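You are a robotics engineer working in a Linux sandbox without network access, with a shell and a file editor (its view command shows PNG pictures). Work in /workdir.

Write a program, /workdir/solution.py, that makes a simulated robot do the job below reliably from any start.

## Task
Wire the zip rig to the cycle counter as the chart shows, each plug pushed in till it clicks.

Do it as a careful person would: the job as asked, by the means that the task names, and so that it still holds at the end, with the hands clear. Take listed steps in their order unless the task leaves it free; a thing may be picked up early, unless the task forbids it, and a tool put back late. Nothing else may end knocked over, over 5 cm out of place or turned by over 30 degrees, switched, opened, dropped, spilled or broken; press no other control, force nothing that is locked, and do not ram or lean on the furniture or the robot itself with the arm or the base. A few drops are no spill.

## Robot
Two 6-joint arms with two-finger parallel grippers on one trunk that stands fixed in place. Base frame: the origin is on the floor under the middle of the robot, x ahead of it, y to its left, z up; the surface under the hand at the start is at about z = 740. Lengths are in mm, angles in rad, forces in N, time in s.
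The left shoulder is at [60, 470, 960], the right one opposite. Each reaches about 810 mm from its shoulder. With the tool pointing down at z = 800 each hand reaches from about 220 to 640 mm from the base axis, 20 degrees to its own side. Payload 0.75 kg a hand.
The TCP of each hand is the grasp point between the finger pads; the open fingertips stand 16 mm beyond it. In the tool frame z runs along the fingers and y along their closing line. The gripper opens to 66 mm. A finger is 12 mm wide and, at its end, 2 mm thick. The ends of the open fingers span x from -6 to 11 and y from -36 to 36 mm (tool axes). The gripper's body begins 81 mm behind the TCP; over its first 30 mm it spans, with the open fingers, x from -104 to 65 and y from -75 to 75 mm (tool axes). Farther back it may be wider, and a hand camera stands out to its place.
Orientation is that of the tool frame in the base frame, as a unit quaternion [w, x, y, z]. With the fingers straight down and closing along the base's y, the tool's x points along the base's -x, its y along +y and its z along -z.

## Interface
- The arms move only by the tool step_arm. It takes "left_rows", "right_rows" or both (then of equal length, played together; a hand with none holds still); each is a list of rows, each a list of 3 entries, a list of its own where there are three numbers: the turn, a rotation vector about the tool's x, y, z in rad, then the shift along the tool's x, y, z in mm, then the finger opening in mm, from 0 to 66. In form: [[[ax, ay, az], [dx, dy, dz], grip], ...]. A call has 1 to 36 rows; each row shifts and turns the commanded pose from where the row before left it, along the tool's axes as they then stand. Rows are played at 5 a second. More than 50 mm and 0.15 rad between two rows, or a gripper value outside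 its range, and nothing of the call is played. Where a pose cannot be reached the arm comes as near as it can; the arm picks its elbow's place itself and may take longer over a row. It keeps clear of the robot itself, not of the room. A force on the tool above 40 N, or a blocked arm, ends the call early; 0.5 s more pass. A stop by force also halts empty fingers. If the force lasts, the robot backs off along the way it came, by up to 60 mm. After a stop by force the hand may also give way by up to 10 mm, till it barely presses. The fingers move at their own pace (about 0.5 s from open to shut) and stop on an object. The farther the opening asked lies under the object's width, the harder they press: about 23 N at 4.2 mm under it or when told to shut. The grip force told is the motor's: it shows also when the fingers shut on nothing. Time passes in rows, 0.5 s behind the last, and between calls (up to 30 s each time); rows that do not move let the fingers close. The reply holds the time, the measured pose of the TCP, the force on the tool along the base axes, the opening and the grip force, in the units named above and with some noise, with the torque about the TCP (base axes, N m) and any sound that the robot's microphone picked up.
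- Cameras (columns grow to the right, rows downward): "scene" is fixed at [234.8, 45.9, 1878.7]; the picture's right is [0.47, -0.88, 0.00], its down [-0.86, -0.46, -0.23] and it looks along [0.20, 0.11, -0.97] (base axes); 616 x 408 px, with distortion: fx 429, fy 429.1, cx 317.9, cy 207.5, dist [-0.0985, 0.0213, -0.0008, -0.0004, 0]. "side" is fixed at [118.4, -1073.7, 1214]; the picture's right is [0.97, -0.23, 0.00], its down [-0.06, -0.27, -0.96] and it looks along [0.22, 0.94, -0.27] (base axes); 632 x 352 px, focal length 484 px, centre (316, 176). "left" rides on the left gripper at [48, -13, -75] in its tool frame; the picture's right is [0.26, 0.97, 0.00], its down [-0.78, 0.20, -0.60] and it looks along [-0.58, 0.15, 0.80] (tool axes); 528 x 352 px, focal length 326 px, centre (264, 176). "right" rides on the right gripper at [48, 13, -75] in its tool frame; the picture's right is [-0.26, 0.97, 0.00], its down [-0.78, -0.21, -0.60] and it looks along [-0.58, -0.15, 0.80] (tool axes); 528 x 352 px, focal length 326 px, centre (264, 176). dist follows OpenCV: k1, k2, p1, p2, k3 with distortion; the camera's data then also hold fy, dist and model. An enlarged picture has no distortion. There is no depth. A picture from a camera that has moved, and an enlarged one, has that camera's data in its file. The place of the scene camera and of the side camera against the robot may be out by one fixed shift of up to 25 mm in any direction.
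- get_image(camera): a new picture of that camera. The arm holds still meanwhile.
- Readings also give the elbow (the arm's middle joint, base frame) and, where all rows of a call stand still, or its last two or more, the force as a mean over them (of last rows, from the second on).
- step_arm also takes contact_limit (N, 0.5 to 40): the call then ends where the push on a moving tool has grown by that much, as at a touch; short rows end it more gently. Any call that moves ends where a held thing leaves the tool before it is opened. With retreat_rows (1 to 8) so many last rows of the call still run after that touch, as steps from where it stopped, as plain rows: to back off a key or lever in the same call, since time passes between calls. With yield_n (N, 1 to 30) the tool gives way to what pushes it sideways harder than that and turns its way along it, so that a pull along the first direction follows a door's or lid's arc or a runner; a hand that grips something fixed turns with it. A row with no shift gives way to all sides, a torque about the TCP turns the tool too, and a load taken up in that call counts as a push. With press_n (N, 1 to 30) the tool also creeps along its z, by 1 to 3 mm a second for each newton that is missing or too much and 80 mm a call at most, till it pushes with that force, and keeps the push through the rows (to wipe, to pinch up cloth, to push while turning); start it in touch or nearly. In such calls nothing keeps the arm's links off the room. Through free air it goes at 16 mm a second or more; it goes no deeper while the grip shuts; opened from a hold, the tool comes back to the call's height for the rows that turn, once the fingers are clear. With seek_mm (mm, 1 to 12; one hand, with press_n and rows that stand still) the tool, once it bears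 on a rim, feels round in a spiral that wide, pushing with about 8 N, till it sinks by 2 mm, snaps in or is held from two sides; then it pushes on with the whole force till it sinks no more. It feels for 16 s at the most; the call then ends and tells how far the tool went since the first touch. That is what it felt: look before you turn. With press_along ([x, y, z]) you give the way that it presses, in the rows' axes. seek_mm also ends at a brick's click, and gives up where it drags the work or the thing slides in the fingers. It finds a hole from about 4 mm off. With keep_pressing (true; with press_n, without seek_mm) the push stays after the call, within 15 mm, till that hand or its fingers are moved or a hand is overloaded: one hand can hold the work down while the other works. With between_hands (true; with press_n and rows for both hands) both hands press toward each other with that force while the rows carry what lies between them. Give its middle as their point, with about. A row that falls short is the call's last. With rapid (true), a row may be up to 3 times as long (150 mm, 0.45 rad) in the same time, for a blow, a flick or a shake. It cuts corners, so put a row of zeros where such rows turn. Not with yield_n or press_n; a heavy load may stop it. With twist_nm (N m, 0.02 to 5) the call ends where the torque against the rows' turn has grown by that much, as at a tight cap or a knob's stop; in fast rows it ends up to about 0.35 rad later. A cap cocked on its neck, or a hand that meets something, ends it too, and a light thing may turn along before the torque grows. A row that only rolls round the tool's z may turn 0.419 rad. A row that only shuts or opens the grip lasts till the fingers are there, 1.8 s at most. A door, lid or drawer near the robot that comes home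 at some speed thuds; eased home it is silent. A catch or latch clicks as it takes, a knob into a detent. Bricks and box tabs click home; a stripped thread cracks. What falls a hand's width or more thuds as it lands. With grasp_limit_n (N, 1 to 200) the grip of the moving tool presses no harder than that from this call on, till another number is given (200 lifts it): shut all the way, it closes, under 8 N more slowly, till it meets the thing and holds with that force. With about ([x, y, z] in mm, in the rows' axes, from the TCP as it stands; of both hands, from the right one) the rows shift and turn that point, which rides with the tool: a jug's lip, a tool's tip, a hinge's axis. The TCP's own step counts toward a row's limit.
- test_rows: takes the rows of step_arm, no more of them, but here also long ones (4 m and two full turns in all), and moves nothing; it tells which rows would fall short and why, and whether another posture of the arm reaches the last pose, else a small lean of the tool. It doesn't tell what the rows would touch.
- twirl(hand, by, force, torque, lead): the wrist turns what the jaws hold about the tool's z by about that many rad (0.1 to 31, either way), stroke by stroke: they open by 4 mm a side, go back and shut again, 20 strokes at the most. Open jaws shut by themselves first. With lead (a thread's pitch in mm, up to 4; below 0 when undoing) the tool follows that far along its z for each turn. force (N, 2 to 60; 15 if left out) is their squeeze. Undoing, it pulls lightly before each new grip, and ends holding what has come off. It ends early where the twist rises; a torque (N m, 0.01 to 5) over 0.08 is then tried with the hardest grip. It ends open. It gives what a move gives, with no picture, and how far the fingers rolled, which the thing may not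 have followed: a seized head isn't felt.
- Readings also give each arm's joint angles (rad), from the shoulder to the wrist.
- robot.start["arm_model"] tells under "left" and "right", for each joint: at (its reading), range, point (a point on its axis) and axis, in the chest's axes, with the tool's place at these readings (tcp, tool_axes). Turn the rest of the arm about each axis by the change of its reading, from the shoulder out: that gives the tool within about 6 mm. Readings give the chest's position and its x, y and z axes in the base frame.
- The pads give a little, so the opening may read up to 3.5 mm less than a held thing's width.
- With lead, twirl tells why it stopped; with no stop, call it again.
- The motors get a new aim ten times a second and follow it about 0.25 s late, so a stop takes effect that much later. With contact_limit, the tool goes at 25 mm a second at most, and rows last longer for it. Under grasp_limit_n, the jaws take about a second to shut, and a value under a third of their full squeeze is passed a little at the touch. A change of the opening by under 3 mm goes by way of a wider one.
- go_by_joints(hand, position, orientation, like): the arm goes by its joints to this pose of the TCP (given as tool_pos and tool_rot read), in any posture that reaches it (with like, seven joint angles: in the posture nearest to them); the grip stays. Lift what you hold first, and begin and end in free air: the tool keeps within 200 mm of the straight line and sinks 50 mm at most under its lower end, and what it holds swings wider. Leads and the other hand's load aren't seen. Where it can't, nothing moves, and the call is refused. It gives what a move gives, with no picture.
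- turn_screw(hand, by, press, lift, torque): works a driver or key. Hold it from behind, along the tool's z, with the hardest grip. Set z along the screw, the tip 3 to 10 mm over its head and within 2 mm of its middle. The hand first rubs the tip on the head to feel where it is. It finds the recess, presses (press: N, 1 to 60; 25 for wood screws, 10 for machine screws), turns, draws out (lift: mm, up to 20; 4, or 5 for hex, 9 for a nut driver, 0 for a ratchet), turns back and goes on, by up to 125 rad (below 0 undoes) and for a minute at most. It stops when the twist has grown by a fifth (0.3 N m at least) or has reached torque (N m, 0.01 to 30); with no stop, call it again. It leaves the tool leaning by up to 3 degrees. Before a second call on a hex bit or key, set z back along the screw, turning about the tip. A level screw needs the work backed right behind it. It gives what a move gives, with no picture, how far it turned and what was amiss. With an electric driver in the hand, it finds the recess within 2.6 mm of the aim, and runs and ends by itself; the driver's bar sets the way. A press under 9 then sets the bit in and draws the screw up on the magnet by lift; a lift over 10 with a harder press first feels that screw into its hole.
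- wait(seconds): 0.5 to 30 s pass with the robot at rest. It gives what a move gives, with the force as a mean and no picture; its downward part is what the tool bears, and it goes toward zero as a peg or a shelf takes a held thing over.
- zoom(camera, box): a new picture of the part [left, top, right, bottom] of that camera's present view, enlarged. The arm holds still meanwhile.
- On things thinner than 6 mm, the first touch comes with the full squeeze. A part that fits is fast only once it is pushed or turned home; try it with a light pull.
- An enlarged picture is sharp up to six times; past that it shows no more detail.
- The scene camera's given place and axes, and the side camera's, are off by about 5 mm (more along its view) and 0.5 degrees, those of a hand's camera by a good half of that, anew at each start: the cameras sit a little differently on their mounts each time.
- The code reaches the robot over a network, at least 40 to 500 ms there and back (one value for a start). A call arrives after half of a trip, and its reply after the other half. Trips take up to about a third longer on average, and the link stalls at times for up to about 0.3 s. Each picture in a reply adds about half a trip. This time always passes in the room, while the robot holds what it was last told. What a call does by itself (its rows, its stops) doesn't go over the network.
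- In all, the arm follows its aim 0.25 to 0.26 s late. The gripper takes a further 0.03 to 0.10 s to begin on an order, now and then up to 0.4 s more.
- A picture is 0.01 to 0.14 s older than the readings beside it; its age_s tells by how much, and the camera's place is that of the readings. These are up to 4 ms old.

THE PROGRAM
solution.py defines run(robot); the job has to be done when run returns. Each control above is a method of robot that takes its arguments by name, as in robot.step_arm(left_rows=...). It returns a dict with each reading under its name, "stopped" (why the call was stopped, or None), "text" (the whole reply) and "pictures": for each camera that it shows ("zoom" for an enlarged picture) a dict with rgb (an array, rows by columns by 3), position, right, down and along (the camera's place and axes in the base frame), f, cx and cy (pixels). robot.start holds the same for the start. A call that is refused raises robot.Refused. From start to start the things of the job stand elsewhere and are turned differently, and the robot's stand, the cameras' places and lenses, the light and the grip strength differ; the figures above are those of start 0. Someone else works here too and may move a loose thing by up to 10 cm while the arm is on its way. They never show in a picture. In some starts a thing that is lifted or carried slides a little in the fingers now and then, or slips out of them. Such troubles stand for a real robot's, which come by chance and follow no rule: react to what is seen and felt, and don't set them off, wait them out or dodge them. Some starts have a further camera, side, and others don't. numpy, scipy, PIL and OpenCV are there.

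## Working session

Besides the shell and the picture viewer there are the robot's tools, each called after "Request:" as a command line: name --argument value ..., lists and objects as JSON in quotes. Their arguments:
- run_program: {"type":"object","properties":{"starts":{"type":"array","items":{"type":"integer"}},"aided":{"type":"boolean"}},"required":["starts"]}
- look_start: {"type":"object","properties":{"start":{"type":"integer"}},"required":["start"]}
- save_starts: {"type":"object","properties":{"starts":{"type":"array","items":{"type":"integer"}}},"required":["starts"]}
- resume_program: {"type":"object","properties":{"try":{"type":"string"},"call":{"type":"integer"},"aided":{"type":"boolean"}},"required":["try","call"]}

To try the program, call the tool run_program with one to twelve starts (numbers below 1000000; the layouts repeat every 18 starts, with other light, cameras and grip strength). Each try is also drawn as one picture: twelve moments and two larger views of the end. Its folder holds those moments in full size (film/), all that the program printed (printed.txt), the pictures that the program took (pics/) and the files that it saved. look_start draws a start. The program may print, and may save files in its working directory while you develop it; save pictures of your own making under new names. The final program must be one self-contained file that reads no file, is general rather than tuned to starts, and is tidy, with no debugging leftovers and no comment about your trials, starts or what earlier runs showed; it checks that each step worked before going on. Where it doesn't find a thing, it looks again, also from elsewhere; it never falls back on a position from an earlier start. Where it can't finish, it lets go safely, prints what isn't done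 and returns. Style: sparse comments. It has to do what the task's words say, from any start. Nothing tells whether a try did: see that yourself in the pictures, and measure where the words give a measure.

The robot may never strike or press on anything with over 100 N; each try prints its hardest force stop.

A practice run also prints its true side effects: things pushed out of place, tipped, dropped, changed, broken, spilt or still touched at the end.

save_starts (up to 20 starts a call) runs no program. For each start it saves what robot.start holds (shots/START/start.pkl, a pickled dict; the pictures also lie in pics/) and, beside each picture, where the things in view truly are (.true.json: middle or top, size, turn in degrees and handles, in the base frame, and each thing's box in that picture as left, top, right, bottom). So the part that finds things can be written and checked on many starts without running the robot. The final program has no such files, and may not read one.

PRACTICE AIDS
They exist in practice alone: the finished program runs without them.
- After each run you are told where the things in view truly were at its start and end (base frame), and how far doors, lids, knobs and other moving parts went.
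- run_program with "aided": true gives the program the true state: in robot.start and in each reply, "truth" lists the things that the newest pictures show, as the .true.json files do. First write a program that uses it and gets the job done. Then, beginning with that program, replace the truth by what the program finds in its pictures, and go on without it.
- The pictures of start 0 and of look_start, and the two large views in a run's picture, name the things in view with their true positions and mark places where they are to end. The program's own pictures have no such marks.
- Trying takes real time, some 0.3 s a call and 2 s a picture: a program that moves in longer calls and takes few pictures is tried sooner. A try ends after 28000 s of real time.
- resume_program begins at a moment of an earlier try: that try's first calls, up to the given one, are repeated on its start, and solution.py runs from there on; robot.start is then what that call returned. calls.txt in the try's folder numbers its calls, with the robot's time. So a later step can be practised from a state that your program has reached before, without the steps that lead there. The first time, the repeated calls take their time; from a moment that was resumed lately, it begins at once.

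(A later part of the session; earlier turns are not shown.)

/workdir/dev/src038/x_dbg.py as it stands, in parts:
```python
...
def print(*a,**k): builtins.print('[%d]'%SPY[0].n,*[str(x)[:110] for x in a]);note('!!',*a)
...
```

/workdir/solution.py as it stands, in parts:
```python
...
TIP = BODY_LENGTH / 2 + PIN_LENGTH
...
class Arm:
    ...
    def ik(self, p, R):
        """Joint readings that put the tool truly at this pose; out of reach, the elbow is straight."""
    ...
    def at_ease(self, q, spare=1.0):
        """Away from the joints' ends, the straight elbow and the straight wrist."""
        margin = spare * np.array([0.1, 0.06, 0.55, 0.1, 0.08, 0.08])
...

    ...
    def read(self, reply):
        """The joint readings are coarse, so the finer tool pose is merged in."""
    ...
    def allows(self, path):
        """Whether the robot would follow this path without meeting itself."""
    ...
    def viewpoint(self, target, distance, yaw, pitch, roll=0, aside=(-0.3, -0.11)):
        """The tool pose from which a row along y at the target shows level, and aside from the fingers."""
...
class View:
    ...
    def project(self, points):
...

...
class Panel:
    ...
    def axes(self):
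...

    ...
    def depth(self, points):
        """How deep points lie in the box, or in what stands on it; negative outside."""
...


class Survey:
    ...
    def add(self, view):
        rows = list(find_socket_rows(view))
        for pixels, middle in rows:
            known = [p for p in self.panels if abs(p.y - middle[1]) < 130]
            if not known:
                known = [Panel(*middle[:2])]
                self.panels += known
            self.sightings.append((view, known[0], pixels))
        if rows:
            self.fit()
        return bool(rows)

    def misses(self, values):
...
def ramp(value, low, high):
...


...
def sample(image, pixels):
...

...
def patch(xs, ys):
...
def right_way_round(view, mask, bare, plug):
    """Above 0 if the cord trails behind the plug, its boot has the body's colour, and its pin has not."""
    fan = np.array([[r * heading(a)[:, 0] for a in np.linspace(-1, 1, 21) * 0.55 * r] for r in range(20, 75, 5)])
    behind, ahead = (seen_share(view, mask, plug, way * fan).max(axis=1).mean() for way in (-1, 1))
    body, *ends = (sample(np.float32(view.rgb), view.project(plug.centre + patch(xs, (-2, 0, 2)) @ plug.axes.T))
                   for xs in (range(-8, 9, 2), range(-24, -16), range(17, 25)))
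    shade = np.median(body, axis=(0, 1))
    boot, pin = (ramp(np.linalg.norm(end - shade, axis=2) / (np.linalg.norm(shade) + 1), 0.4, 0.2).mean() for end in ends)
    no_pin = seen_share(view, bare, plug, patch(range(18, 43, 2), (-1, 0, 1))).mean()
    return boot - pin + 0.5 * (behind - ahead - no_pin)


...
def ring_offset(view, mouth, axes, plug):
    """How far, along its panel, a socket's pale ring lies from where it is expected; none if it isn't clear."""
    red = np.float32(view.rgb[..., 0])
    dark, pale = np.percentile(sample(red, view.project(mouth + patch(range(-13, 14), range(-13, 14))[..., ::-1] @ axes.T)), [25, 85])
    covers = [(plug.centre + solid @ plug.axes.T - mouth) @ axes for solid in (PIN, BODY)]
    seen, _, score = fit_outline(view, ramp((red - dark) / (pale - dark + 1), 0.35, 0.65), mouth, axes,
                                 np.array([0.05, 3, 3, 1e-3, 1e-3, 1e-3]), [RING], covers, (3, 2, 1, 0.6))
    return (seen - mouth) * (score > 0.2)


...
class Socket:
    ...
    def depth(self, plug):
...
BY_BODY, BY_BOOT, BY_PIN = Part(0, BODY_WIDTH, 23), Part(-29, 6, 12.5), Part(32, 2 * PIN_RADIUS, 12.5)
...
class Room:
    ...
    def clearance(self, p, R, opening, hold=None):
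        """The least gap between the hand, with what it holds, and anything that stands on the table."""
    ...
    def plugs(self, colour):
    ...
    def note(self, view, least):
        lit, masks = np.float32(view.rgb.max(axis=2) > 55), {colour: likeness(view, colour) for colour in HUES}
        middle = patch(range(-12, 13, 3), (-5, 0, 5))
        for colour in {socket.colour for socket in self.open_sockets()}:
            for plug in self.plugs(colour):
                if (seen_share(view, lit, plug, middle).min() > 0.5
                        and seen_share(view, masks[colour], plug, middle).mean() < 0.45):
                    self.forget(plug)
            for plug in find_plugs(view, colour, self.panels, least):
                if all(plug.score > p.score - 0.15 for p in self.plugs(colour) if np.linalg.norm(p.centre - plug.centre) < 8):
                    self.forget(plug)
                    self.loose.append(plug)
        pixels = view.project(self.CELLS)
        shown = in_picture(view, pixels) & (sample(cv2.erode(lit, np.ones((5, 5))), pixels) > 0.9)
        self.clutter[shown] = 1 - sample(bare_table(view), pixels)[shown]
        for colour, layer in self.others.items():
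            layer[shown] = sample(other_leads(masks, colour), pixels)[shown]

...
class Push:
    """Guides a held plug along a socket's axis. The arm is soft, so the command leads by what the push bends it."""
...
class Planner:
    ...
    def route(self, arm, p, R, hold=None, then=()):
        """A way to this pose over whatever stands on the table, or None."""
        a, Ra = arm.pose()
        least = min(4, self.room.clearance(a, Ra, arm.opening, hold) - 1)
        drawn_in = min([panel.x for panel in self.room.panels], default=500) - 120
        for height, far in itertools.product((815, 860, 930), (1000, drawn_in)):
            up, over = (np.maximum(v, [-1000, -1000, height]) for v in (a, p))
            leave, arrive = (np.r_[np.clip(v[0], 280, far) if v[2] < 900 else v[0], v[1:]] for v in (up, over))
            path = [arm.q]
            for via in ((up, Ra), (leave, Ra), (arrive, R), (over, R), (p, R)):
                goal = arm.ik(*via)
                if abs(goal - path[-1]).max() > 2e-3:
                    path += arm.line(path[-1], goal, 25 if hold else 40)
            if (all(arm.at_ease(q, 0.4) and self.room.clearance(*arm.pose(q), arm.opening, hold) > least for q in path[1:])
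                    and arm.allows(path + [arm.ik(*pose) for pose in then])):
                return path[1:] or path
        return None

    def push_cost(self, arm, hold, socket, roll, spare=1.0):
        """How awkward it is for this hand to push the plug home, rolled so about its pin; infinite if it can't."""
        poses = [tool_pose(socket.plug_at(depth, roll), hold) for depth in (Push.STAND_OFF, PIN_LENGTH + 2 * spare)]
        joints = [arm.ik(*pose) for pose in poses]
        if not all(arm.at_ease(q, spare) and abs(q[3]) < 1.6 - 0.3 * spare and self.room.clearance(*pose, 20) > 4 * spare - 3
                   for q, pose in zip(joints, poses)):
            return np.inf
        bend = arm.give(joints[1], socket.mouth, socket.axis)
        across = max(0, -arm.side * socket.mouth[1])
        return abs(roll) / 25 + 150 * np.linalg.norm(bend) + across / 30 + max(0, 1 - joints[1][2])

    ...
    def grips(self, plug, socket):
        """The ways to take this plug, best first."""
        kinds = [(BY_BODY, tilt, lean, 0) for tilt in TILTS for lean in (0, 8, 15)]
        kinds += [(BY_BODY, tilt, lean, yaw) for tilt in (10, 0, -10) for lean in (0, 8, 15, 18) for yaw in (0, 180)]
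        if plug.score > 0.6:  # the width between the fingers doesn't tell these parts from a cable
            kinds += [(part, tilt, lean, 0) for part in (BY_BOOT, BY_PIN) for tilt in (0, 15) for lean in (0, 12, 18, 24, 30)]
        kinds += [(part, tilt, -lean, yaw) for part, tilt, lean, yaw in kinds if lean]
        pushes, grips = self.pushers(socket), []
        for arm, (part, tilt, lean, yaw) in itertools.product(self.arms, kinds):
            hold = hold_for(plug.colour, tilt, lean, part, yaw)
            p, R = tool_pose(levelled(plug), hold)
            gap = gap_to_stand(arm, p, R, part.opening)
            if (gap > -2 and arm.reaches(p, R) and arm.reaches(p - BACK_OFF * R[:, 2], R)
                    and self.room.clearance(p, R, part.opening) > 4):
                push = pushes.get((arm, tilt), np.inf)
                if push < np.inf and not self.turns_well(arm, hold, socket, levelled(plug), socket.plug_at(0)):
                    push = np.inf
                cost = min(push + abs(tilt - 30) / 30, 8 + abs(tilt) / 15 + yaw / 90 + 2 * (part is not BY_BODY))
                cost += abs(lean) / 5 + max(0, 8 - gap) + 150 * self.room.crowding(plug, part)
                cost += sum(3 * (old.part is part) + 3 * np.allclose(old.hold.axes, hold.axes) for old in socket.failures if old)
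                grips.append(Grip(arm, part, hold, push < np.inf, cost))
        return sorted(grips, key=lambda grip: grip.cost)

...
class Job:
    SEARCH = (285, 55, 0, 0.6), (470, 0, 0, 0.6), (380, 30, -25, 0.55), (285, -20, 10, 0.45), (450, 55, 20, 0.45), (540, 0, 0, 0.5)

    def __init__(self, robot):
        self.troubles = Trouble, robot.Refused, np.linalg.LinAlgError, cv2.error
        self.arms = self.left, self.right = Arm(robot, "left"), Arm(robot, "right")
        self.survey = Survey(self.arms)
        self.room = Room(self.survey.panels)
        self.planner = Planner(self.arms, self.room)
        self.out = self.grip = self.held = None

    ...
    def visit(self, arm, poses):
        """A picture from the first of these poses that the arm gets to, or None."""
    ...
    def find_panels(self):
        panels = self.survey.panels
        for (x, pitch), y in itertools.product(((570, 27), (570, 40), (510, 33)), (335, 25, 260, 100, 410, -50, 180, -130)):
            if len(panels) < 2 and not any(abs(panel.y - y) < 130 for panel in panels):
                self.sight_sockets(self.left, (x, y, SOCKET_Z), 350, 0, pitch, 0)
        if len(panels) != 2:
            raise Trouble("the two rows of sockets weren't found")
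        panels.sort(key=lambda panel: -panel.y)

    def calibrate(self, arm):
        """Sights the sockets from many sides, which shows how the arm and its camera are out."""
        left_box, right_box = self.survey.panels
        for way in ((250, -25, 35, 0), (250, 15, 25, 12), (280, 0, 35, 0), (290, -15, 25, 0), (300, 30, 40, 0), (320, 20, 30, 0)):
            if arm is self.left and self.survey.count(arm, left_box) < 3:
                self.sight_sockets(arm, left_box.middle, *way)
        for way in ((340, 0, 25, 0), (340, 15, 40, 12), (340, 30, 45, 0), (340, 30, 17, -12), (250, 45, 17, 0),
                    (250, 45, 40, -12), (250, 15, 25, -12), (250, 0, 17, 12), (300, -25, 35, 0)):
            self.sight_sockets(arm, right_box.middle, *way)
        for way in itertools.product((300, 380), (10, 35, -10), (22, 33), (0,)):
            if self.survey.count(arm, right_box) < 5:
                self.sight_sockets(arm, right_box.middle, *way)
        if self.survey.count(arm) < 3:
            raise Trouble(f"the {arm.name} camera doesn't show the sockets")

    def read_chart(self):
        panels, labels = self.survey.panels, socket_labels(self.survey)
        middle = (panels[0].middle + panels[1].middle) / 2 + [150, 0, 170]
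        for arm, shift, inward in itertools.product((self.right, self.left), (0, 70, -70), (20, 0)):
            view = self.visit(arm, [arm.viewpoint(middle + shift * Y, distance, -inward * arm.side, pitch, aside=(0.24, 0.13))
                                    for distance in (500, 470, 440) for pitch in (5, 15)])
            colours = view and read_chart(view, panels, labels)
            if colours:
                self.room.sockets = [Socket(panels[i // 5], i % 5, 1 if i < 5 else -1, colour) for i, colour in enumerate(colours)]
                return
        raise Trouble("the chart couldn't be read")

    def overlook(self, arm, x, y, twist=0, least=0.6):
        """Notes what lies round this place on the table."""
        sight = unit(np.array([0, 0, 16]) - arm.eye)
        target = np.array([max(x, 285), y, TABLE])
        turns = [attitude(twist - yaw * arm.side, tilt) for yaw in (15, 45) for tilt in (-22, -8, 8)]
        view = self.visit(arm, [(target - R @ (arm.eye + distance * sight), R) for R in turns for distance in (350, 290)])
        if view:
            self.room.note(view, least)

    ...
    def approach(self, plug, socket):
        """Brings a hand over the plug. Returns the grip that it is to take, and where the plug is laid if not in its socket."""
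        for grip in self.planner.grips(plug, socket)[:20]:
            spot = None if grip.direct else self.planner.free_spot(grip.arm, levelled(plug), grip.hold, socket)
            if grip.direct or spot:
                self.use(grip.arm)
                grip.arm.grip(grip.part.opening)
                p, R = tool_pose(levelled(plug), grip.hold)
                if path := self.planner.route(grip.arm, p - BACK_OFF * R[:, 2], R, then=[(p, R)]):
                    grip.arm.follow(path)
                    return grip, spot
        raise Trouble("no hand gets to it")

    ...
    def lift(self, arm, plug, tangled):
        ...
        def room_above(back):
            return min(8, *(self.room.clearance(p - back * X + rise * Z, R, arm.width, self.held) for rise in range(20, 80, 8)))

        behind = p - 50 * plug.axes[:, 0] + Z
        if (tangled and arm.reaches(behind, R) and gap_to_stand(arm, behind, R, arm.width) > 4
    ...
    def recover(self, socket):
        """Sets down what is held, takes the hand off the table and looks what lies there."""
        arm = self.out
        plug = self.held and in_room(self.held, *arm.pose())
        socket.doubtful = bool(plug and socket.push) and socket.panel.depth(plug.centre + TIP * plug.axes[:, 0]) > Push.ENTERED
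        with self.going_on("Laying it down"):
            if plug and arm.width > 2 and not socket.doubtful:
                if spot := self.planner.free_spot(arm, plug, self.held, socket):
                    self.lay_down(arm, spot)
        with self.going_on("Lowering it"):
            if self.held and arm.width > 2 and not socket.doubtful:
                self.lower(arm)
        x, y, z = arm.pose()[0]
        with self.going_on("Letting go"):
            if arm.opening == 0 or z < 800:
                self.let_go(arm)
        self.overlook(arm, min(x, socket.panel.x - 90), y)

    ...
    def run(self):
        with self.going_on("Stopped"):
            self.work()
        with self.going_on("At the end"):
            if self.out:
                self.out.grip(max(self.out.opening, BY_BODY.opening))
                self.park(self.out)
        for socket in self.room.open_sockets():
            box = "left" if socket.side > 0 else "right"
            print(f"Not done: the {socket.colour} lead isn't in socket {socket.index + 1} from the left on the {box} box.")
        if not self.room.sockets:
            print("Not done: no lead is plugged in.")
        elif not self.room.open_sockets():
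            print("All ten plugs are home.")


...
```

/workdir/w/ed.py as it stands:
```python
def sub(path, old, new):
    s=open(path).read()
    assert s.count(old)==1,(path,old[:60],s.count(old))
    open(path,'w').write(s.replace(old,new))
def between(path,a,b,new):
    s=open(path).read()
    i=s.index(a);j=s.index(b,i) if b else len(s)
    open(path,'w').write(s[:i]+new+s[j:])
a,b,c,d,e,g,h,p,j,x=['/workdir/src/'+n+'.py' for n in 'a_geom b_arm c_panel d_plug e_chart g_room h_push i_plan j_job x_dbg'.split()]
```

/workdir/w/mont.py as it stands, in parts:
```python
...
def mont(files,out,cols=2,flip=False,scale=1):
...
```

```bash
cd /workdir; cat > w/e3.py <<'EOF'
exec(open('w/ed.py').read())
sub(d,'''    boot, pin = (ramp(np.linalg.norm(end - shade, axis=2) / (np.linalg.norm(shade) + 1), 0.4, 0.2).mean() for end in ends)
''','''    brightness = np.linalg.norm(shade) + 1
    boot, pin = (ramp(np.linalg.norm(end - shade, axis=2) / brightness, 0.4, 0.2).mean() for end in ends)
''')
sub(d,'''    dark, pale = np.percentile(sample(red, view.project(mouth + patch(range(-13, 14), range(-13, 14))[..., ::-1] @ axes.T)), [25, 85])
''','''    around = mouth + patch(range(-13, 14), range(-13, 14))[..., ::-1] @ axes.T
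    dark, pale = np.percentile(sample(red, view.project(around)), [25, 85])
''')
sub(d,"none if it isn't clear","zero if it isn't clear")
sub(g,'''                if all(plug.score > p.score - 0.15 for p in self.plugs(colour) if np.linalg.norm(p.centre - plug.centre) < 8):
''','''                same = [p for p in self.plugs(colour) if np.linalg.norm(p.centre - plug.centre) < 8]
                if all(plug.score > p.score - 0.15 for p in same):
''')
sub(p,'''            if (all(arm.at_ease(q, 0.4) and self.room.clearance(*arm.pose(q), arm.opening, hold) > least for q in path[1:])
                    and arm.allows(path + [arm.ik(*pose) for pose in then])):
''','''            free = all(arm.at_ease(q, 0.4) and self.room.clearance(*arm.pose(q), arm.opening, hold) > least
                       for q in path[1:])
            if free and arm.allows(path + [arm.ik(*pose) for pose in then]):
''')
sub(p,'''        if not all(arm.at_ease(q, spare) and abs(q[3]) < 1.6 - 0.3 * spare and self.room.clearance(*pose, 20) > 4 * spare - 3
                   for q, pose in zip(joints, poses)):
''','''        if not all(arm.at_ease(q, spare) and abs(q[3]) < 1.6 - 0.3 * spare
                   and self.room.clearance(*pose, 20) > 4 * spare - 3 for q, pose in zip(joints, poses)):
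''')
sub(p,'''            kinds += [(part, tilt, lean, 0) for part in (BY_BOOT, BY_PIN) for tilt in (0, 15) for lean in (0, 12, 18, 24, 30)]
''','''            kinds += itertools.product((BY_BOOT, BY_PIN), (0, 15), (0, 12, 18, 24, 30), (0,))
''')
sub(p,'''                cost += sum(3 * (old.part is part) + 3 * np.allclose(old.hold.axes, hold.axes) for old in socket.failures if old)
''','''                cost += sum(3 * (old.part is part) + 3 * np.allclose(old.hold.axes, hold.axes)
                            for old in socket.failures if old)
''')
sub(j,'''    SEARCH = (285, 55, 0, 0.6), (470, 0, 0, 0.6), (380, 30, -25, 0.55), (285, -20, 10, 0.45), (450, 55, 20, 0.45), (540, 0, 0, 0.5)
''','''    SEARCH = ((285, 55, 0, 0.6), (470, 0, 0, 0.6), (380, 30, -25, 0.55),
              (285, -20, 10, 0.45), (450, 55, 20, 0.45), (540, 0, 0, 0.5))
''')
sub(j,'''        for (x, pitch), y in itertools.product(((570, 27), (570, 40), (510, 33)), (335, 25, 260, 100, 410, -50, 180, -130)):
''','''        for (x, pitch), y in itertools.product(((570, 27), (570, 40), (510, 33)),
                                               (335, 25, 260, 100, 410, -50, 180, -130)):
''')
sub(j,'''        for way in ((250, -25, 35, 0), (250, 15, 25, 12), (280, 0, 35, 0), (290, -15, 25, 0), (300, 30, 40, 0), (320, 20, 30, 0)):
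''','''        for way in ((250, -25, 35, 0), (250, 15, 25, 12), (280, 0, 35, 0),
                    (290, -15, 25, 0), (300, 30, 40, 0), (320, 20, 30, 0)):
''')
sub(j,'''            view = self.visit(arm, [arm.viewpoint(middle + shift * Y, distance, -inward * arm.side, pitch, aside=(0.24, 0.13))
''','''            target, yaw = middle + shift * Y, -inward * arm.side
            view = self.visit(arm, [arm.viewpoint(target, distance, yaw, pitch, aside=(0.24, 0.13))
''')
sub(j,'''                self.room.sockets = [Socket(panels[i // 5], i % 5, 1 if i < 5 else -1, colour) for i, colour in enumerate(colours)]
''','''                self.room.sockets = [Socket(panels[i // 5], i % 5, 1 if i < 5 else -1, colour)
                                     for i, colour in enumerate(colours)]
''')
sub(j,'''        view = self.visit(arm, [(target - R @ (arm.eye + distance * sight), R) for R in turns for distance in (350, 290)])
''','''        view = self.visit(arm, [(target - R @ (arm.eye + far * sight), R) for R in turns for far in (350, 290)])
''')
sub(j,"Brings a hand over the plug. Returns the grip that it is to take, and where the plug is laid if not in its socket.","Brings a hand over the plug. Returns its grip, and the spot to lay the plug on if it must be regripped.")
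sub(j,'''            return min(8, *(self.room.clearance(p - back * X + rise * Z, R, arm.width, self.held) for rise in range(20, 80, 8)))
''','''            return min(8, *(self.room.clearance(p - back * X + rise * Z, R, arm.width, self.held)
                            for rise in range(20, 80, 8)))
''')
sub(j,'''        socket.doubtful = bool(plug and socket.push) and socket.panel.depth(plug.centre + TIP * plug.axes[:, 0]) > Push.ENTERED
''','''        socket.doubtful = (bool(plug and socket.push)
                           and socket.panel.depth(plug.centre + TIP * plug.axes[:, 0]) > Push.ENTERED)
''')
sub(j,'''            print(f"Not done: the {socket.colour} lead isn't in socket {socket.index + 1} from the left on the {box} box.")
''','''            print(f"Not done: no {socket.colour} plug in socket {socket.index + 1} from the left on the {box} box.")
''')
sub(c,'''        return bool(rows)
''','')
EOF
python3 w/e3.py; grep -n "survey.add" src/*.py; python3 mkfinal.py; python3 -c "
import importlib.util as u
s=u.spec_from_file_location('solution','/workdir/solution.py');m=u.module_from_spec(s);import sys;sys.modules['solution']=m;s.loader.exec_module(m);print(m.run)"; sed -n '1140,1200p' solution.py; cp solution.py dev/final_a.py
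```

```text
src/j_job.py:69:            self.survey.add(view)
unused ['_', '__init__']
undefined []
1514 lines; long: []
<function run at 0x7fde0922d260>
class Job:
    SEARCH = ((285, 55, 0, 0.6), (470, 0, 0, 0.6), (380, 30, -25, 0.55),
              (285, -20, 10, 0.45), (450, 55, 20, 0.45), (540, 0, 0, 0.5))

    def __init__(self, robot):
        self.troubles = Trouble, robot.Refused, np.linalg.LinAlgError, cv2.error
        self.arms = self.left, self.right = Arm(robot, "left"), Arm(robot, "right")
        self.survey = Survey(self.arms)
        self.room = Room(self.survey.panels)
        self.planner = Planner(self.arms, self.room)
        self.out = self.grip = self.held = None

    @contextmanager
    def going_on(self, during):
        try:
            yield
        except self.troubles as trouble:
            print(f"{during}: {trouble}")

    # Moving about

    def park(self, arm):
        p, R = np.array([280.0, 420 * arm.side, 1010]), attitude(0)
        for _ in range(3):
            with self.going_on("Parking"):
                a, Ra = arm.pose()
                if a[2] < 900 and (path := self.planner.route(arm, p, R)):
                    arm.follow(path)
                elif a[2] < 900:
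                    arm.move([np.clip(a[0], 280, 420), a[1], 930], Ra)
                else:
                    arm.crook()
                return arm.swing(arm.ik(p, R))
        raise Trouble(f"the {arm.name} hand doesn't get back to its side")

    def use(self, arm):
        """Only one arm is over the table at a time."""
        if self.out not in (None, arm):
            self.park(self.out)
        self.out = arm
        if not arm.in_step:
            self.park(arm)

    def travel(self, arm, p, R, hold=None):
        path = self.planner.route(arm, p, R, hold)
        if path is None:
            raise Trouble(f"the {arm.name} hand has no clear way")
        arm.follow(path)

    def visit(self, arm, poses):
        """A picture from the first of these poses that the arm gets to, or None."""
        for p, R in poses:
            if arm.reaches(p, R) and p[2] > 810:
                with self.going_on("On the way to a look"):
                    self.use(arm)
                    if path := self.planner.route(arm, p, R):
                        arm.follow(path)
                        arm.grip(66)
                        return arm.view()
        return None
```

Request:
run_program --starts '[200,201,202,203,204,205,206,207,208,209,210,211]' --aided false

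```text
start 200: the program ran to its end; ended at 846 s after 529 calls; force stops 0; side effects: none; picture: runs/039_start200/film.png
truly, at the start (base frame, mm): red lead middle [333.0, 153.0, 743.0]; red plug middle [323.0, 483.0, 747.0], turned 2.0 degrees; red plug middle [339.0, -174.0, 747.0], turned 166.0 degrees; yellow lead middle [236.0, 162.0, 743.0]; yellow plug middle [229.0, 495.0, 747.0], turned 1.0 degrees; yellow plug middle [244.0, -171.0, 747.0], turned -179.0 degrees; green lead middle [473.0, 76.0, 743.0]; green plug middle [469.0, 409.0, 747.0], turned 0.0 degrees; green plug middle [475.0, -257.0, 747.0], turned -180.0 degrees; white lead middle [282.0, 65.0, 743.0]; white plug middle [308.0, 397.0, 747.0], turned -4.0 degrees; white plug middle [256.0, -267.0, 747.0], turned 175.0 degrees; orange lead middle [352.0, 135.0, 744.0]; orange plug middle [424.0, 455.0, 747.0], turned -6.0 degrees; orange plug middle [298.0, -183.0, 747.0], turned -173.0 degrees
truly, at the end (base frame, mm): red lead middle [371.0, 219.0, 756.0]; red plug middle [517.0, 425.0, 780.0], turned -90.0 degrees; red plug middle [517.0, 25.0, 780.0], turned -90.0 degrees; yellow lead middle [350.0, 238.0, 757.0]; yellow plug middle [517.0, 380.0, 780.0], turned -90.0 degrees; yellow plug middle [517.0, 115.0, 780.0], turned -90.0 degrees; green lead middle [373.0, 135.0, 754.0]; green plug middle [517.0, 335.0, 780.0], turned -90.0 degrees; green plug middle [517.0, -65.0, 780.0], turned -91.0 degrees; white lead middle [346.0, 185.0, 757.0]; white plug middle [517.0, 290.0, 780.0], turned -90.0 degrees; white plug middle [517.0, 70.0, 780.0], turned -90.0 degrees; orange lead middle [351.0, 123.0, 755.0]; orange plug middle [517.0, 245.0, 780.0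], turned -90.0 degrees; orange plug middle [516.0, -20.0, 780.0], turned -90.0 degrees
All ten plugs are home.

start 201: the program ran to its end; ended at 670 s after 516 calls; force stops 0; side effects: none; picture: runs/039_start201/film.png
truly, at the start (base frame, mm): red lead middle [341.0, 213.0, 743.0]; red plug middle [345.0, 546.0, 747.0], turned -1.0 degrees; red plug middle [336.0, -120.0, 747.0], turned 179.0 degrees; yellow lead middle [244.0, 58.0, 743.0]; yellow plug middle [277.0, 390.0, 747.0], turned -7.0 degrees; yellow plug middle [215.0, -274.0, 747.0], turned 173.0 degrees; green lead middle [361.0, 100.0, 743.0]; green plug middle [388.0, 432.0, 747.0], turned -5.0 degrees; green plug middle [333.0, -232.0, 747.0], turned 175.0 degrees; white lead middle [239.0, 189.0, 743.0]; white plug middle [266.0, 521.0, 747.0], turned -5.0 degrees; white plug middle [211.0, -143.0, 747.0], turned 176.0 degrees; orange lead middle [499.0, 77.0, 743.0]; orange plug middle [458.0, 408.0, 747.0], turned 7.0 degrees; orange plug middle [542.0, -253.0, 747.0], turned -173.0 degrees
truly, at the end (base frame, mm): red lead middle [372.0, 216.0, 756.0]; red plug middle [517.0, 425.0, 780.0], turned -91.0 degrees; red plug middle [517.0, 25.0, 780.0], turned -90.0 degrees; yellow lead middle [354.0, 217.0, 757.0]; yellow plug middle [517.0, 380.0, 780.0], turned -90.0 degrees; yellow plug middle [517.0, 115.0, 780.0], turned -90.0 degrees; green lead middle [377.0, 142.0, 754.0]; green plug middle [517.0, 335.0, 780.0], turned -90.0 degrees; green plug middle [517.0, -65.0, 780.0], turned -90.0 degrees; white lead middle [345.0, 181.0, 757.0]; white plug middle [517.0, 290.0, 780.0], turned -90.0 degrees; white plug middle [517.0, 70.0, 780.0],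 turned -90.0 degrees; orange lead middle [360.0, 153.0, 756.0]; orange plug middle [517.0, 245.0, 780.0], turned -90.0 degrees; orange plug middle [517.0, -20.0, 780.0], turned -90.0 degrees
All ten plugs are home.

start 202: the program ran to its end; ended at 685 s after 474 calls; force stops 0; side effects: none; picture: runs/039_start202/film.png
truly, at the start (base frame, mm): red lead middle [333.0, 97.0, 743.0]; red plug middle [335.0, 430.0, 747.0], turned 0.0 degrees; red plug middle [331.0, -236.0, 747.0], turned 180.0 degrees; yellow lead middle [258.0, -94.0, 743.0]; yellow plug middle [226.0, 237.0, 747.0], turned 6.0 degrees; yellow plug middle [291.0, -425.0, 747.0], turned -174.0 degrees; green lead middle [356.0, -94.0, 743.0]; green plug middle [366.0, 238.0, 747.0], turned -2.0 degrees; green plug middle [346.0, -427.0, 747.0], turned 178.0 degrees; white lead middle [276.0, 12.0, 743.0]; white plug middle [257.0, 344.0, 747.0], turned 3.0 degrees; white plug middle [295.0, -321.0, 747.0], turned -177.0 degrees; orange lead middle [457.0, -58.0, 743.0]; orange plug middle [416.0, 272.0, 747.0], turned 7.0 degrees; orange plug middle [499.0, -389.0, 747.0], turned -173.0 degrees
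truly, at the end (base frame, mm): red lead middle [372.0, 65.0, 755.0]; red plug middle [517.0, 275.0, 780.0], turned -90.0 degrees; red plug middle [517.0, -125.0, 780.0], turned -90.0 degrees; yellow lead middle [349.0, 100.0, 757.0]; yellow plug middle [517.0, 230.0, 780.0], turned -90.0 degrees; yellow plug middle [517.0, -35.0, 780.0], turned -90.0 degrees; green lead middle [381.0, -23.0, 754.0]; green plug middle [517.0, 185.0, 780.0], turned -90.0 degrees; green plug middle [517.0, -215.0, 780.0], turned -90.0 degrees; white lead middle [345.0, 26.0, 757.0]; white plug middle [517.0, 140.0, 780.0], turned -90.0 degrees; white plug middle [517.0, -80.0, 780.0], turned -90.0 degrees; orange lead middle [362.0, 7.0, 756.0]; orange plug middle [517.0, 95.0, 780.0], turned -90.0 degrees; orange plug middle [517.0, -170.0, 780.0], turned -90.0 degrees
All ten plugs are home.

start 203: the program ran to its end; ended at 884 s after 527 calls; force stops 0; side effects: none; picture: runs/039_start203/film.png
truly, at the start (base frame, mm): red lead middle [338.0, 122.0, 743.0]; red plug middle [325.0, 455.0, 747.0], turned 2.0 degrees; red plug middle [352.0, -210.0, 747.0], turned -178.0 degrees; yellow lead middle [221.0, 46.0, 743.0]; yellow plug middle [242.0, 378.0, 747.0], turned -3.0 degrees; yellow plug middle [201.0, -286.0, 747.0], turned 176.0 degrees; green lead middle [371.0, 119.0, 745.0]; green plug middle [371.0, 448.0, 747.0], turned 1.0 degrees; green plug middle [423.0, -204.0, 747.0], turned -172.0 degrees; white lead middle [397.0, -40.0, 743.0]; white plug middle [462.0, 286.0, 747.0], turned -12.0 degrees; white plug middle [339.0, -368.0, 747.0], turned 170.0 degrees; orange lead middle [468.0, 44.0, 743.0]; orange plug middle [439.0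, 376.0, 747.0], turned 5.0 degrees; orange plug middle [497.0, -288.0, 747.0], turned -175.0 degrees
truly, at the end (base frame, mm): red lead middle [369.0, 122.0, 757.0]; red plug middle [517.0, 325.0, 780.0], turned -90.0 degrees; red plug middle [517.0, -75.0, 780.0], turned -90.0 degrees; yellow lead middle [351.0, 138.0, 757.0]; yellow plug middle [517.0, 280.0, 780.0], turned -90.0 degrees; yellow plug middle [517.0, 15.0, 780.0], turned -90.0 degrees; green lead middle [372.0, 28.0, 756.0]; green plug middle [517.0, 235.0, 780.0], turned -90.0 degrees; green plug middle [517.0, -165.0, 780.0], turned -90.0 degrees; white lead middle [365.0, 30.0, 755.0]; white plug middle [517.0, 190.0, 780.0], turned -90.0 degrees; white plug middle [517.0, -30.0, 780.0], turned -90.0 degrees; orange lead middle [439.0, 36.0, 755.0]; orange plug middle [517.0, 145.0, 780.0], turned -90.0 degrees; orange plug middle [517.0, -120.0, 780.0], turned -90.0 degrees
white plug: it isn't where it was seen
white plug: it isn't where it was seen
All ten plugs are home.

start 204: the program ran to its end; ended at 668 s after 490 calls; force stops 0; side effects: none; picture: runs/039_start204/film.png
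truly, at the start (base frame, mm): red lead middle [387.0, 199.0, 744.0]; red plug middle [374.0, 530.0, 747.0], turned 2.0 degrees; red plug middle [397.0, -133.0, 747.0], turned -174.0 degrees; yellow lead middle [330.0, 87.0, 743.0]; yellow plug middle [318.0, 420.0, 747.0], turned 2.0 degrees; yellow plug middle [344.0, -245.0, 747.0], turned -177.0 degrees; green lead middle [523.0, 126.0, 743.0]; green plug middle [518.0, 459.0, 747.0], turned 1.0 degrees; green plug middle [528.0, -207.0, 747.0], turned -179.0 degrees; white lead middle [345.0, 205.0, 743.0]; white plug middle [343.0, 538.0, 747.0], turned 0.0 degrees; white plug middle [366.0, -127.0, 747.0], turned -172.0 degrees; orange lead middle [398.0, 89.0, 743.0]; orange plug middle [364.0, 416.0, 747.0], turned -4.0 degrees; orange plug middle [420.0, -238.0, 747.0], turned 173.0 degrees
truly, at the end (base frame, mm): red lead middle [422.0, 216.0, 756.0]; red plug middle [567.0, 425.0, 780.0], turned -90.0 degrees; red plug middle [567.0, 25.0, 780.0], turned -90.0 degrees; yellow lead middle [399.0, 250.0, 757.0]; yellow plug middle [567.0, 380.0, 780.0], turned -90.0 degrees; yellow plug middle [567.0, 115.0, 780.0], turned -90.0 degrees; green lead middle [424.0, 141.0, 755.0]; green plug middle [567.0, 335.0, 780.0], turned -90.0 degrees; green plug middle [567.0, -65.0, 780.0], turned -90.0 degrees; white lead middle [395.0, 182.0, 757.0]; white plug middle [567.0, 290.0, 780.0], turned -90.0 degrees; white plug middle [566.0, 70.0, 780.0], turned -90.0 degrees; orange lead middle [403.0, 124.0, 756.0]; orange plug middle [567.0, 245.0, 780.0], turned -90.0 degrees; orange plug middle [567.0, -20.0, 780.0], turned -90.0 degrees
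All ten plugs are home.

start 205: the program ran to its end; ended at 721 s after 557 calls; force stops 0; side effects: none; picture: runs/039_start205/film.png
truly, at the start (base frame, mm): red lead middle [448.0, 186.0, 743.0]; red plug middle [423.0, 518.0, 747.0], turned 5.0 degrees; red plug middle [475.0, -146.0, 747.0], turned -176.0 degrees; yellow lead middle [228.0, 87.0, 743.0]; yellow plug middle [203.0, 419.0, 747.0], turned 4.0 degrees; yellow plug middle [254.0, -245.0, 747.0], turned -176.0 degrees; green lead middle [423.0, -34.0, 743.0]; green plug middle [367.0, 294.0, 747.0], turned 10.0 degrees; green plug middle [479.0, -363.0, 747.0], turned -170.0 degrees; white lead middle [338.0, 101.0, 743.0]; white plug middle [321.0, 434.0, 747.0], turned 3.0 degrees; white plug middle [355.0, -231.0, 747.0], turned -177.0 degrees; orange lead middle [493.0, 10.0, 743.0]; orange plug middle [498.0, 339.0, 747.0], turned -12.0 degrees; orange plug middle [536.0, -320.0, 747.0], turned -171.0 degrees
truly, at the end (base frame, mm): red lead middle [369.0, 123.0, 755.0]; red plug middle [517.0, 325.0, 780.0], turned -90.0 degrees; red plug middle [517.0, -75.0, 780.0], turned -90.0 degrees; yellow lead middle [350.0, 139.0, 757.0]; yellow plug middle [517.0, 280.0, 780.0], turned -89.0 degrees; yellow plug middle [517.0, 15.0, 780.0], turned -90.0 degrees; green lead middle [375.0, 18.0, 756.0]; green plug middle [517.0, 235.0, 780.0], turned -90.0 degrees; green plug middle [517.0, -165.0, 780.0], turned -90.0 degrees; white lead middle [346.0, 72.0, 757.0]; white plug middle [517.0, 190.0, 780.0], turned -90.0 degrees; white plug middle [517.0, -30.0, 780.0], turned -90.0 degrees; orange lead middle [373.0, 41.0, 756.0]; orange plug middle [517.0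, 145.0, 780.0], turned -90.0 degrees; orange plug middle [517.0, -120.0, 780.0], turned -90.0 degrees
yellow plug: it isn't where it was seen
yellow plug: the left hand fell short of its aim
All ten plugs are home.

start 206: the program ran to its end; ended at 766 s after 544 calls; force stops 0; side effects: none; picture: runs/039_start206/film.png
truly, at the start (base frame, mm): red lead middle [408.0, 0.0, 743.0]; red plug middle [345.0, 322.0, 747.0], turned 7.0 degrees; red plug middle [473.0, -321.0, 747.0], turned -179.0 degrees; yellow lead middle [264.0, -17.0, 743.0]; yellow plug middle [227.0, 314.0, 747.0], turned 7.0 degrees; yellow plug middle [303.0, -348.0, 747.0], turned -173.0 degrees; green lead middle [502.0, 34.0, 743.0]; green plug middle [488.0, 366.0, 747.0], turned 2.0 degrees; green plug middle [515.0, -299.0, 747.0], turned -178.0 degrees; white lead middle [290.0, 146.0, 743.0]; white plug middle [279.0, 479.0, 747.0], turned 2.0 degrees; white plug middle [301.0, -187.0, 747.0], turned -178.0 degrees; orange lead middle [403.0, 114.0, 744.0]; orange plug middle [379.0, 445.0, 747.0], turned 6.0 degrees; orange plug middle [442.0, -215.0, 747.0], turned -167.0 degrees
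truly, at the end (base frame, mm): red lead middle [371.0, 117.0, 756.0]; red plug middle [517.0, 325.0, 780.0], turned -90.0 degrees; red plug middle [517.0, -75.0, 780.0], turned -90.0 degrees; yellow lead middle [349.0, 148.0, 757.0]; yellow plug middle [517.0, 280.0, 780.0], turned -90.0 degrees; yellow plug middle [517.0, 15.0, 780.0], turned -90.0 degrees; green lead middle [371.0, 40.0, 754.0]; green plug middle [517.0, 235.0, 780.0], turned -90.0 degrees; green plug middle [517.0, -165.0, 780.0], turned -90.0 degrees; white lead middle [346.0, 83.0, 756.0]; white plug middle [517.0, 190.0, 780.0], turned -90.0 degrees; white plug middle [517.0, -30.0, 780.0], turned -90.0 degrees; orange lead middle [356.0, 33.0, 756.0]; orange plug middle [517.0, 145.0, 780.0], turned -90.0 degrees; orange plug middle [517.0, -120.0, 780.0], turned -90.0 degrees
All ten plugs are home.

start 207: the program ran to its end; ended at 803 s after 565 calls; force stops 0; side effects: none; picture: runs/039_start207/film.png
truly, at the start (base frame, mm): red lead middle [402.0, 150.0, 743.0]; red plug middle [407.0, 483.0, 747.0], turned -1.0 degrees; red plug middle [398.0, -183.0, 747.0], turned 179.0 degrees; yellow lead middle [257.0, 112.0, 743.0]; yellow plug middle [257.0, 445.0, 747.0], turned 0.0 degrees; yellow plug middle [259.0, -221.0, 747.0], turned -180.0 degrees; green lead middle [546.0, 135.0, 743.0]; green plug middle [539.0, 467.0, 747.0], turned -1.0 degrees; green plug middle [520.0, -195.0, 747.0], turned 171.0 degrees; white lead middle [374.0, 49.0, 743.0]; white plug middle [367.0, 382.0, 747.0], turned 1.0 degrees; white plug middle [382.0, -284.0, 747.0], turned -179.0 degrees; orange lead middle [542.0, 226.0, 744.0]; orange plug middle [570.0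, 555.0, 747.0], turned -2.0 degrees; orange plug middle [512.0, -100.0, 747.0], turned -173.0 degrees
truly, at the end (base frame, mm): red lead middle [419.0, 222.0, 757.0]; red plug middle [567.0, 425.0, 780.0], turned -90.0 degrees; red plug middle [567.0, 25.0, 780.0], turned -90.0 degrees; yellow lead middle [399.0, 251.0, 758.0]; yellow plug middle [567.0, 380.0, 780.0], turned -90.0 degrees; yellow plug middle [567.0, 115.0, 780.0], turned -90.0 degrees; green lead middle [424.0, 144.0, 755.0]; green plug middle [566.0, 335.0, 780.0], turned -90.0 degrees; green plug middle [567.0, -65.0, 780.0], turned -90.0 degrees; white lead middle [396.0, 186.0, 757.0]; white plug middle [567.0, 290.0, 780.0], turned -90.0 degrees; white plug middle [567.0, 70.0, 780.0], turned -90.0 degrees; orange lead middle [419.0, 142.0, 755.0]; orange plug middle [567.0, 245.0, 780.0], turned -90.0 degrees; orange plug middle [567.0, -20.0, 780.0], turned -90.0 degrees
All ten plugs are home.

start 208: the program ran to its end; ended at 706 s after 529 calls; force stops 0; side effects: none; picture: runs/039_start208/film.png
truly, at the start (base frame, mm): red lead middle [347.0, 175.0, 743.0]; red plug middle [351.0, 508.0, 747.0], turned -1.0 degrees; red plug middle [341.0, -158.0, 747.0], turned 179.0 degrees; yellow lead middle [237.0, 220.0, 743.0]; yellow plug middle [255.0, 552.0, 747.0], turned -3.0 degrees; yellow plug middle [220.0, -113.0, 747.0], turned 177.0 degrees; green lead middle [332.0, 20.0, 749.0]; green plug middle [288.0, 332.0, 749.0], turned 32.0 degrees; green plug middle [276.0, -295.0, 747.0], turned 152.0 degrees; white lead middle [310.0, 166.0, 744.0]; white plug middle [312.0, 497.0, 747.0], turned 0.0 degrees; white plug middle [281.0,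 -161.0, 747.0], turned 161.0 degrees; orange lead middle [432.0, 132.0, 743.0]; orange plug middle [428.0, 465.0, 747.0], turned 1.0 degrees; orange plug middle [436.0, -201.0, 747.0], turned -179.0 degrees
truly, at the end (base frame, mm): red lead middle [376.0, 178.0, 752.0]; red plug middle [517.0, 375.0, 780.0], turned -89.0 degrees; red plug middle [517.0, -25.0, 780.0], turned -90.0 degrees; yellow lead middle [352.0, 220.0, 756.0]; yellow plug middle [517.0, 330.0, 780.0], turned -89.0 degrees; yellow plug middle [517.0, 65.0, 780.0], turned -90.0 degrees; green lead middle [402.0, 78.0, 758.0]; green plug middle [517.0, 285.0, 780.0], turned 99.0 degrees; green plug middle [517.0, -115.0, 780.0], turned -90.0 degrees; white lead middle [358.0, 164.0, 756.0]; white plug middle [517.0, 240.0, 780.0], turned -90.0 degrees; white plug middle [517.0, 20.0, 780.0], turned -90.0 degrees; orange lead middle [433.0, 31.0, 756.0]; orange plug middle [517.0, 195.0, 780.0], turned -90.0 degrees; orange plug middle [517.0, -70.0, 780.0], turned -90.0 degrees
All ten plugs are home.

start 209: the program ran to its end; ended at 891 s after 552 calls; force stops 0; side effects: none; picture: runs/039_start209/film.png
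truly, at the start (base frame, mm): red lead middle [328.0, 0.0, 744.0]; red plug middle [396.0, 322.0, 747.0], turned -18.0 degrees; red plug middle [307.0, -329.0, 747.0], turned 176.0 degrees; yellow lead middle [226.0, 83.0, 743.0]; yellow plug middle [211.0, 416.0, 747.0], turned 3.0 degrees; yellow plug middle [242.0, -249.0, 747.0], turned -177.0 degrees; green lead middle [356.0, 89.0, 743.0]; green plug middle [344.0, 419.0, 747.0], turned 0.0 degrees; green plug middle [325.0, -240.0, 747.0], turned 176.0 degrees; white lead middle [284.0, 116.0, 743.0]; white plug middle [287.0, 449.0, 747.0], turned -1.0 degrees; white plug middle [281.0, -217.0, 747.0], turned 179.0 degrees; orange lead middle [485.0, 71.0, 743.0]; orange plug middle [453.0, 403.0, 747.0], turned 6.0 degrees; orange plug middle [519.0, -260.0, 747.0], turned -174.0 degrees
truly, at the end (base frame, mm): red lead middle [373.0, 159.0, 756.0]; red plug middle [517.0, 375.0, 780.0], turned -90.0 degrees; red plug middle [517.0, -25.0, 780.0], turned -90.0 degrees; yellow lead middle [350.0, 185.0, 759.0]; yellow plug middle [517.0, 330.0, 780.0], turned -90.0 degrees; yellow plug middle [517.0, 65.0, 780.0], turned -90.0 degrees; green lead middle [379.0, 109.0, 755.0]; green plug middle [517.0, 285.0, 780.0], turned -90.0 degrees; green plug middle [517.0, -115.0, 780.0], turned -90.0 degrees; white lead middle [349.0, 148.0, 757.0]; white plug middle [517.0, 240.0, 780.0], turned -90.0 degrees; white plug middle [517.0, 20.0, 780.0], turned -90.0 degrees; orange lead middle [355.0, 78.0, 755.0]; orange plug middle [517.0, 195.0, 780.0], turned -90.0 degrees; orange plug middle [517.0, -70.0, 780.0], turned -90.0 degrees
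white plug: it sits badly in the fingers
All ten plugs are home.

start 210: the program ran to its end; ended at 693 s after 523 calls; force stops 0; side effects: none; picture: runs/039_start210/film.png
truly, at the start (base frame, mm): red lead middle [395.0, -57.0, 744.0]; red plug middle [336.0, 262.0, 747.0], turned -3.0 degrees; red plug middle [461.0, -375.0, 747.0], turned -178.0 degrees; yellow lead middle [285.0, 171.0, 743.0]; yellow plug middle [317.0, 503.0, 747.0], turned -5.0 degrees; yellow plug middle [255.0, -160.0, 747.0], turned 175.0 degrees; green lead middle [441.0, 1.0, 746.0]; green plug middle [303.0, 296.0, 751.0], turned 36.0 degrees; green plug middle [511.0, -323.0, 747.0], turned -169.0 degrees; white lead middle [401.0, 137.0, 743.0]; white plug middle [397.0, 470.0, 747.0], turned 3.0 degrees; white plug middle [376.0, -194.0, 747.0], turned 171.0 degrees; orange lead middle [434.0, 53.0, 743.0]; orange plug middle [447.0, 385.0, 747.0], turned -3.0 degrees; orange plug middle [410.0, -278.0, 747.0], turned 169.0 degrees
truly, at the end (base frame, mm): red lead middle [371.0, 108.0, 757.0]; red plug middle [517.0, 325.0, 780.0], turned -90.0 degrees; red plug middle [517.0, -75.0, 780.0], turned -90.0 degrees; yellow lead middle [349.0, 147.0, 757.0]; yellow plug middle [517.0, 280.0, 780.0], turned -90.0 degrees; yellow plug middle [517.0, 15.0, 780.0], turned -90.0 degrees; green lead middle [375.0, 45.0, 754.0]; green plug middle [516.0, 235.0, 780.0], turned -90.0 degrees; green plug middle [516.0, -165.0, 780.0], turned -90.0 degrees; white lead middle [348.0, 89.0, 755.0]; white plug middle [517.0, 190.0, 780.0], turned -90.0 degrees; white plug middle [517.0, -30.0, 780.0], turned -90.0 degrees; orange lead middle [379.0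, 65.0, 755.0]; orange plug middle [517.0, 145.0, 780.0], turned -90.0 degrees; orange plug middle [517.0, -120.0, 780.0], turned 105.0 degrees
All ten plugs are home.

start 211: the program ran to its end; ended at 808 s after 538 calls; force stops 0; side effects: none; picture: runs/039_start211/film.png
truly, at the start (base frame, mm): red lead middle [314.0, -93.0, 743.0]; red plug middle [331.0, 239.0, 747.0], turned -3.0 degrees; red plug middle [297.0, -426.0, 747.0], turned 177.0 degrees; yellow lead middle [210.0, -99.0, 743.0]; yellow plug middle [206.0, 234.0, 747.0], turned 2.0 degrees; yellow plug middle [213.0, -432.0, 747.0], turned -180.0 degrees; green lead middle [361.0, 44.0, 743.0]; green plug middle [362.0, 377.0, 747.0], turned 0.0 degrees; green plug middle [359.0, -289.0, 747.0], turned 180.0 degrees; white lead middle [226.0, -3.0, 743.0]; white plug middle [210.0, 329.0, 747.0], turned 10.0 degrees; white plug middle [236.0, -336.0, 747.0], turned -178.0 degrees; orange lead middle [457.0, 87.0, 743.0]; orange plug middle [469.0, 420.0, 747.0], turned -2.0 degrees; orange plug middle [446.0, -246.0, 747.0], turned 178.0 degrees
truly, at the end (base frame, mm): red lead middle [375.0, 53.0, 755.0]; red plug middle [517.0, 275.0, 780.0], turned -90.0 degrees; red plug middle [517.0, -125.0, 780.0], turned -90.0 degrees; yellow lead middle [352.0, 68.0, 759.0]; yellow plug middle [517.0, 230.0, 780.0], turned -90.0 degrees; yellow plug middle [517.0, -35.0, 780.0], turned -90.0 degrees; green lead middle [377.0, 0.0, 755.0]; green plug middle [517.0, 185.0, 780.0], turned -90.0 degrees; green plug middle [517.0, -215.0, 780.0], turned -90.0 degrees; white lead middle [347.0, 47.0, 756.0]; white plug middle [517.0, 140.0, 780.0], turned -90.0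 degrees; white plug middle [517.0, -80.0, 780.0], turned -90.0 degrees; orange lead middle [353.0, -11.0, 755.0]; orange plug middle [517.0, 95.0, 780.0], turned -90.0 degrees; orange plug middle [516.0, -170.0, 780.0], turned -90.0 degrees
All ten plugs are home.
```

```bash
cd /workdir; ls runs/039_start208 runs/039_start208/film; ls runs/039_start208/pics | tail -6; ls runs/039_start210/pics | tail -6; tail -12 runs/039_start208/calls.txt | cut -c1-160; cat w/mont.py; for r in 203 205 209; do cat runs/039_start$r/printed.txt; done
```

```text
runs/039_start208:
calls.txt
film
film.png
pics
printed.txt
solution.py

runs/039_start208/film:
00_0s.png
01_26s.png
02_68s.png
03_94s.png
04_121s.png
05_175s.png
06_218s.png
07_308s.png
08_383s.png
09_479s.png
10_662s.png
11_706s.png
543_zoom.json
543_zoom.png
571_left.json
571_left.png
577_right.json
577_right.png
539_zoom.json
539_zoom.png
564_left.json
564_left.png
569_right.json
569_right.png
518 691.7 s step_arm
519 692.6 s step_arm
520 692.7 s test_rows
521 694.3 s step_arm
522 695.9 s step_arm
523 695.9 s get_image
524 697.9 s go_by_joints
525 698.0 s test_rows
526 701.2 s step_arm
527 703.4 s step_arm
528 703.5 s get_image
529 705.8 s go_by_joints
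import sys,cv2,numpy as np
def mont(files,out,cols=2,flip=False,scale=1):
    ims=[]
    for f in files:
        im=cv2.imread(f) if isinstance(f,str) else f
        if flip: im=im[::-1,::-1].copy()
        if scale!=1: im=cv2.resize(im,None,fx=scale,fy=scale,interpolation=cv2.INTER_AREA if scale<1 else cv2.INTER_CUBIC)
        if isinstance(f,str): cv2.putText(im,f.split('/')[-1][:-4],(3,14),0,.5,(0,255,255),1)
        ims.append(im)
    H=max(i.shape[0] for i in ims);W=max(i.shape[1] for i in ims)
    rows=-(-len(ims)//cols)
    M=np.zeros((rows*H,cols*W,3),np.uint8)
    for k,i in enumerate(ims): M[k//cols*H:k//cols*H+i.shape[0],k%cols*W:k%cols*W+i.shape[1]]=i
    cv2.imwrite(out,M)
if __name__=='__main__':
    mont(sys.argv[5:],sys.argv[1],int(sys.argv[2]),bool(int(sys.argv[3])),float(sys.argv[4]))
white plug: it isn't where it was seen
white plug: it isn't where it was seen
All ten plugs are home.
yellow plug: it isn't where it was seen
yellow plug: the left hand fell short of its aim
All ten plugs are home.
white plug: it sits badly in the fingers
All ten plugs are home.
```

```bash
cd /workdir; python3 - <<'EOF'
import sys,glob;sys.path.insert(0,'w')
from mont import mont
F=[]
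for r in (208,210):
    P=sorted(glob.glob(f'runs/039_start{r}/pics/*.png'));F+=P[-2:]
mont(F,'w/m.png',2,True,1.5)
P=sorted(glob.glob('runs/039_start208/pics/*.png'))
print([p.split('/')[-1] for p in P[:40]])
mont(P[18:30],'w/m2.png',3,True,1)
EOF
```

```text
['000_left.png', '000_right.png', '000_scene.png', '000_side.png', '006_left.png', '009_left.png', '013_left.png', '016_left.png', '019_left.png', '023_left.png', '026_left.png', '030_left.png', '034_left.png', '040_left.png', '044_left.png', '048_left.png', '051_left.png', '058_right.png', '062_right.png', '066_right.png', '070_right.png', '074_right.png', '078_right.png', '081_right.png', '085_right.png', '088_right.png', '092_right.png', '095_right.png', '098_right.png', '102_right.png', '106_left.png', '110_left.png', '113_left.png', '116_left.png', '119_left.png', '123_left.png', '128_left.png', '138_zoom.png', '167_left.png', '172_left.png']
```

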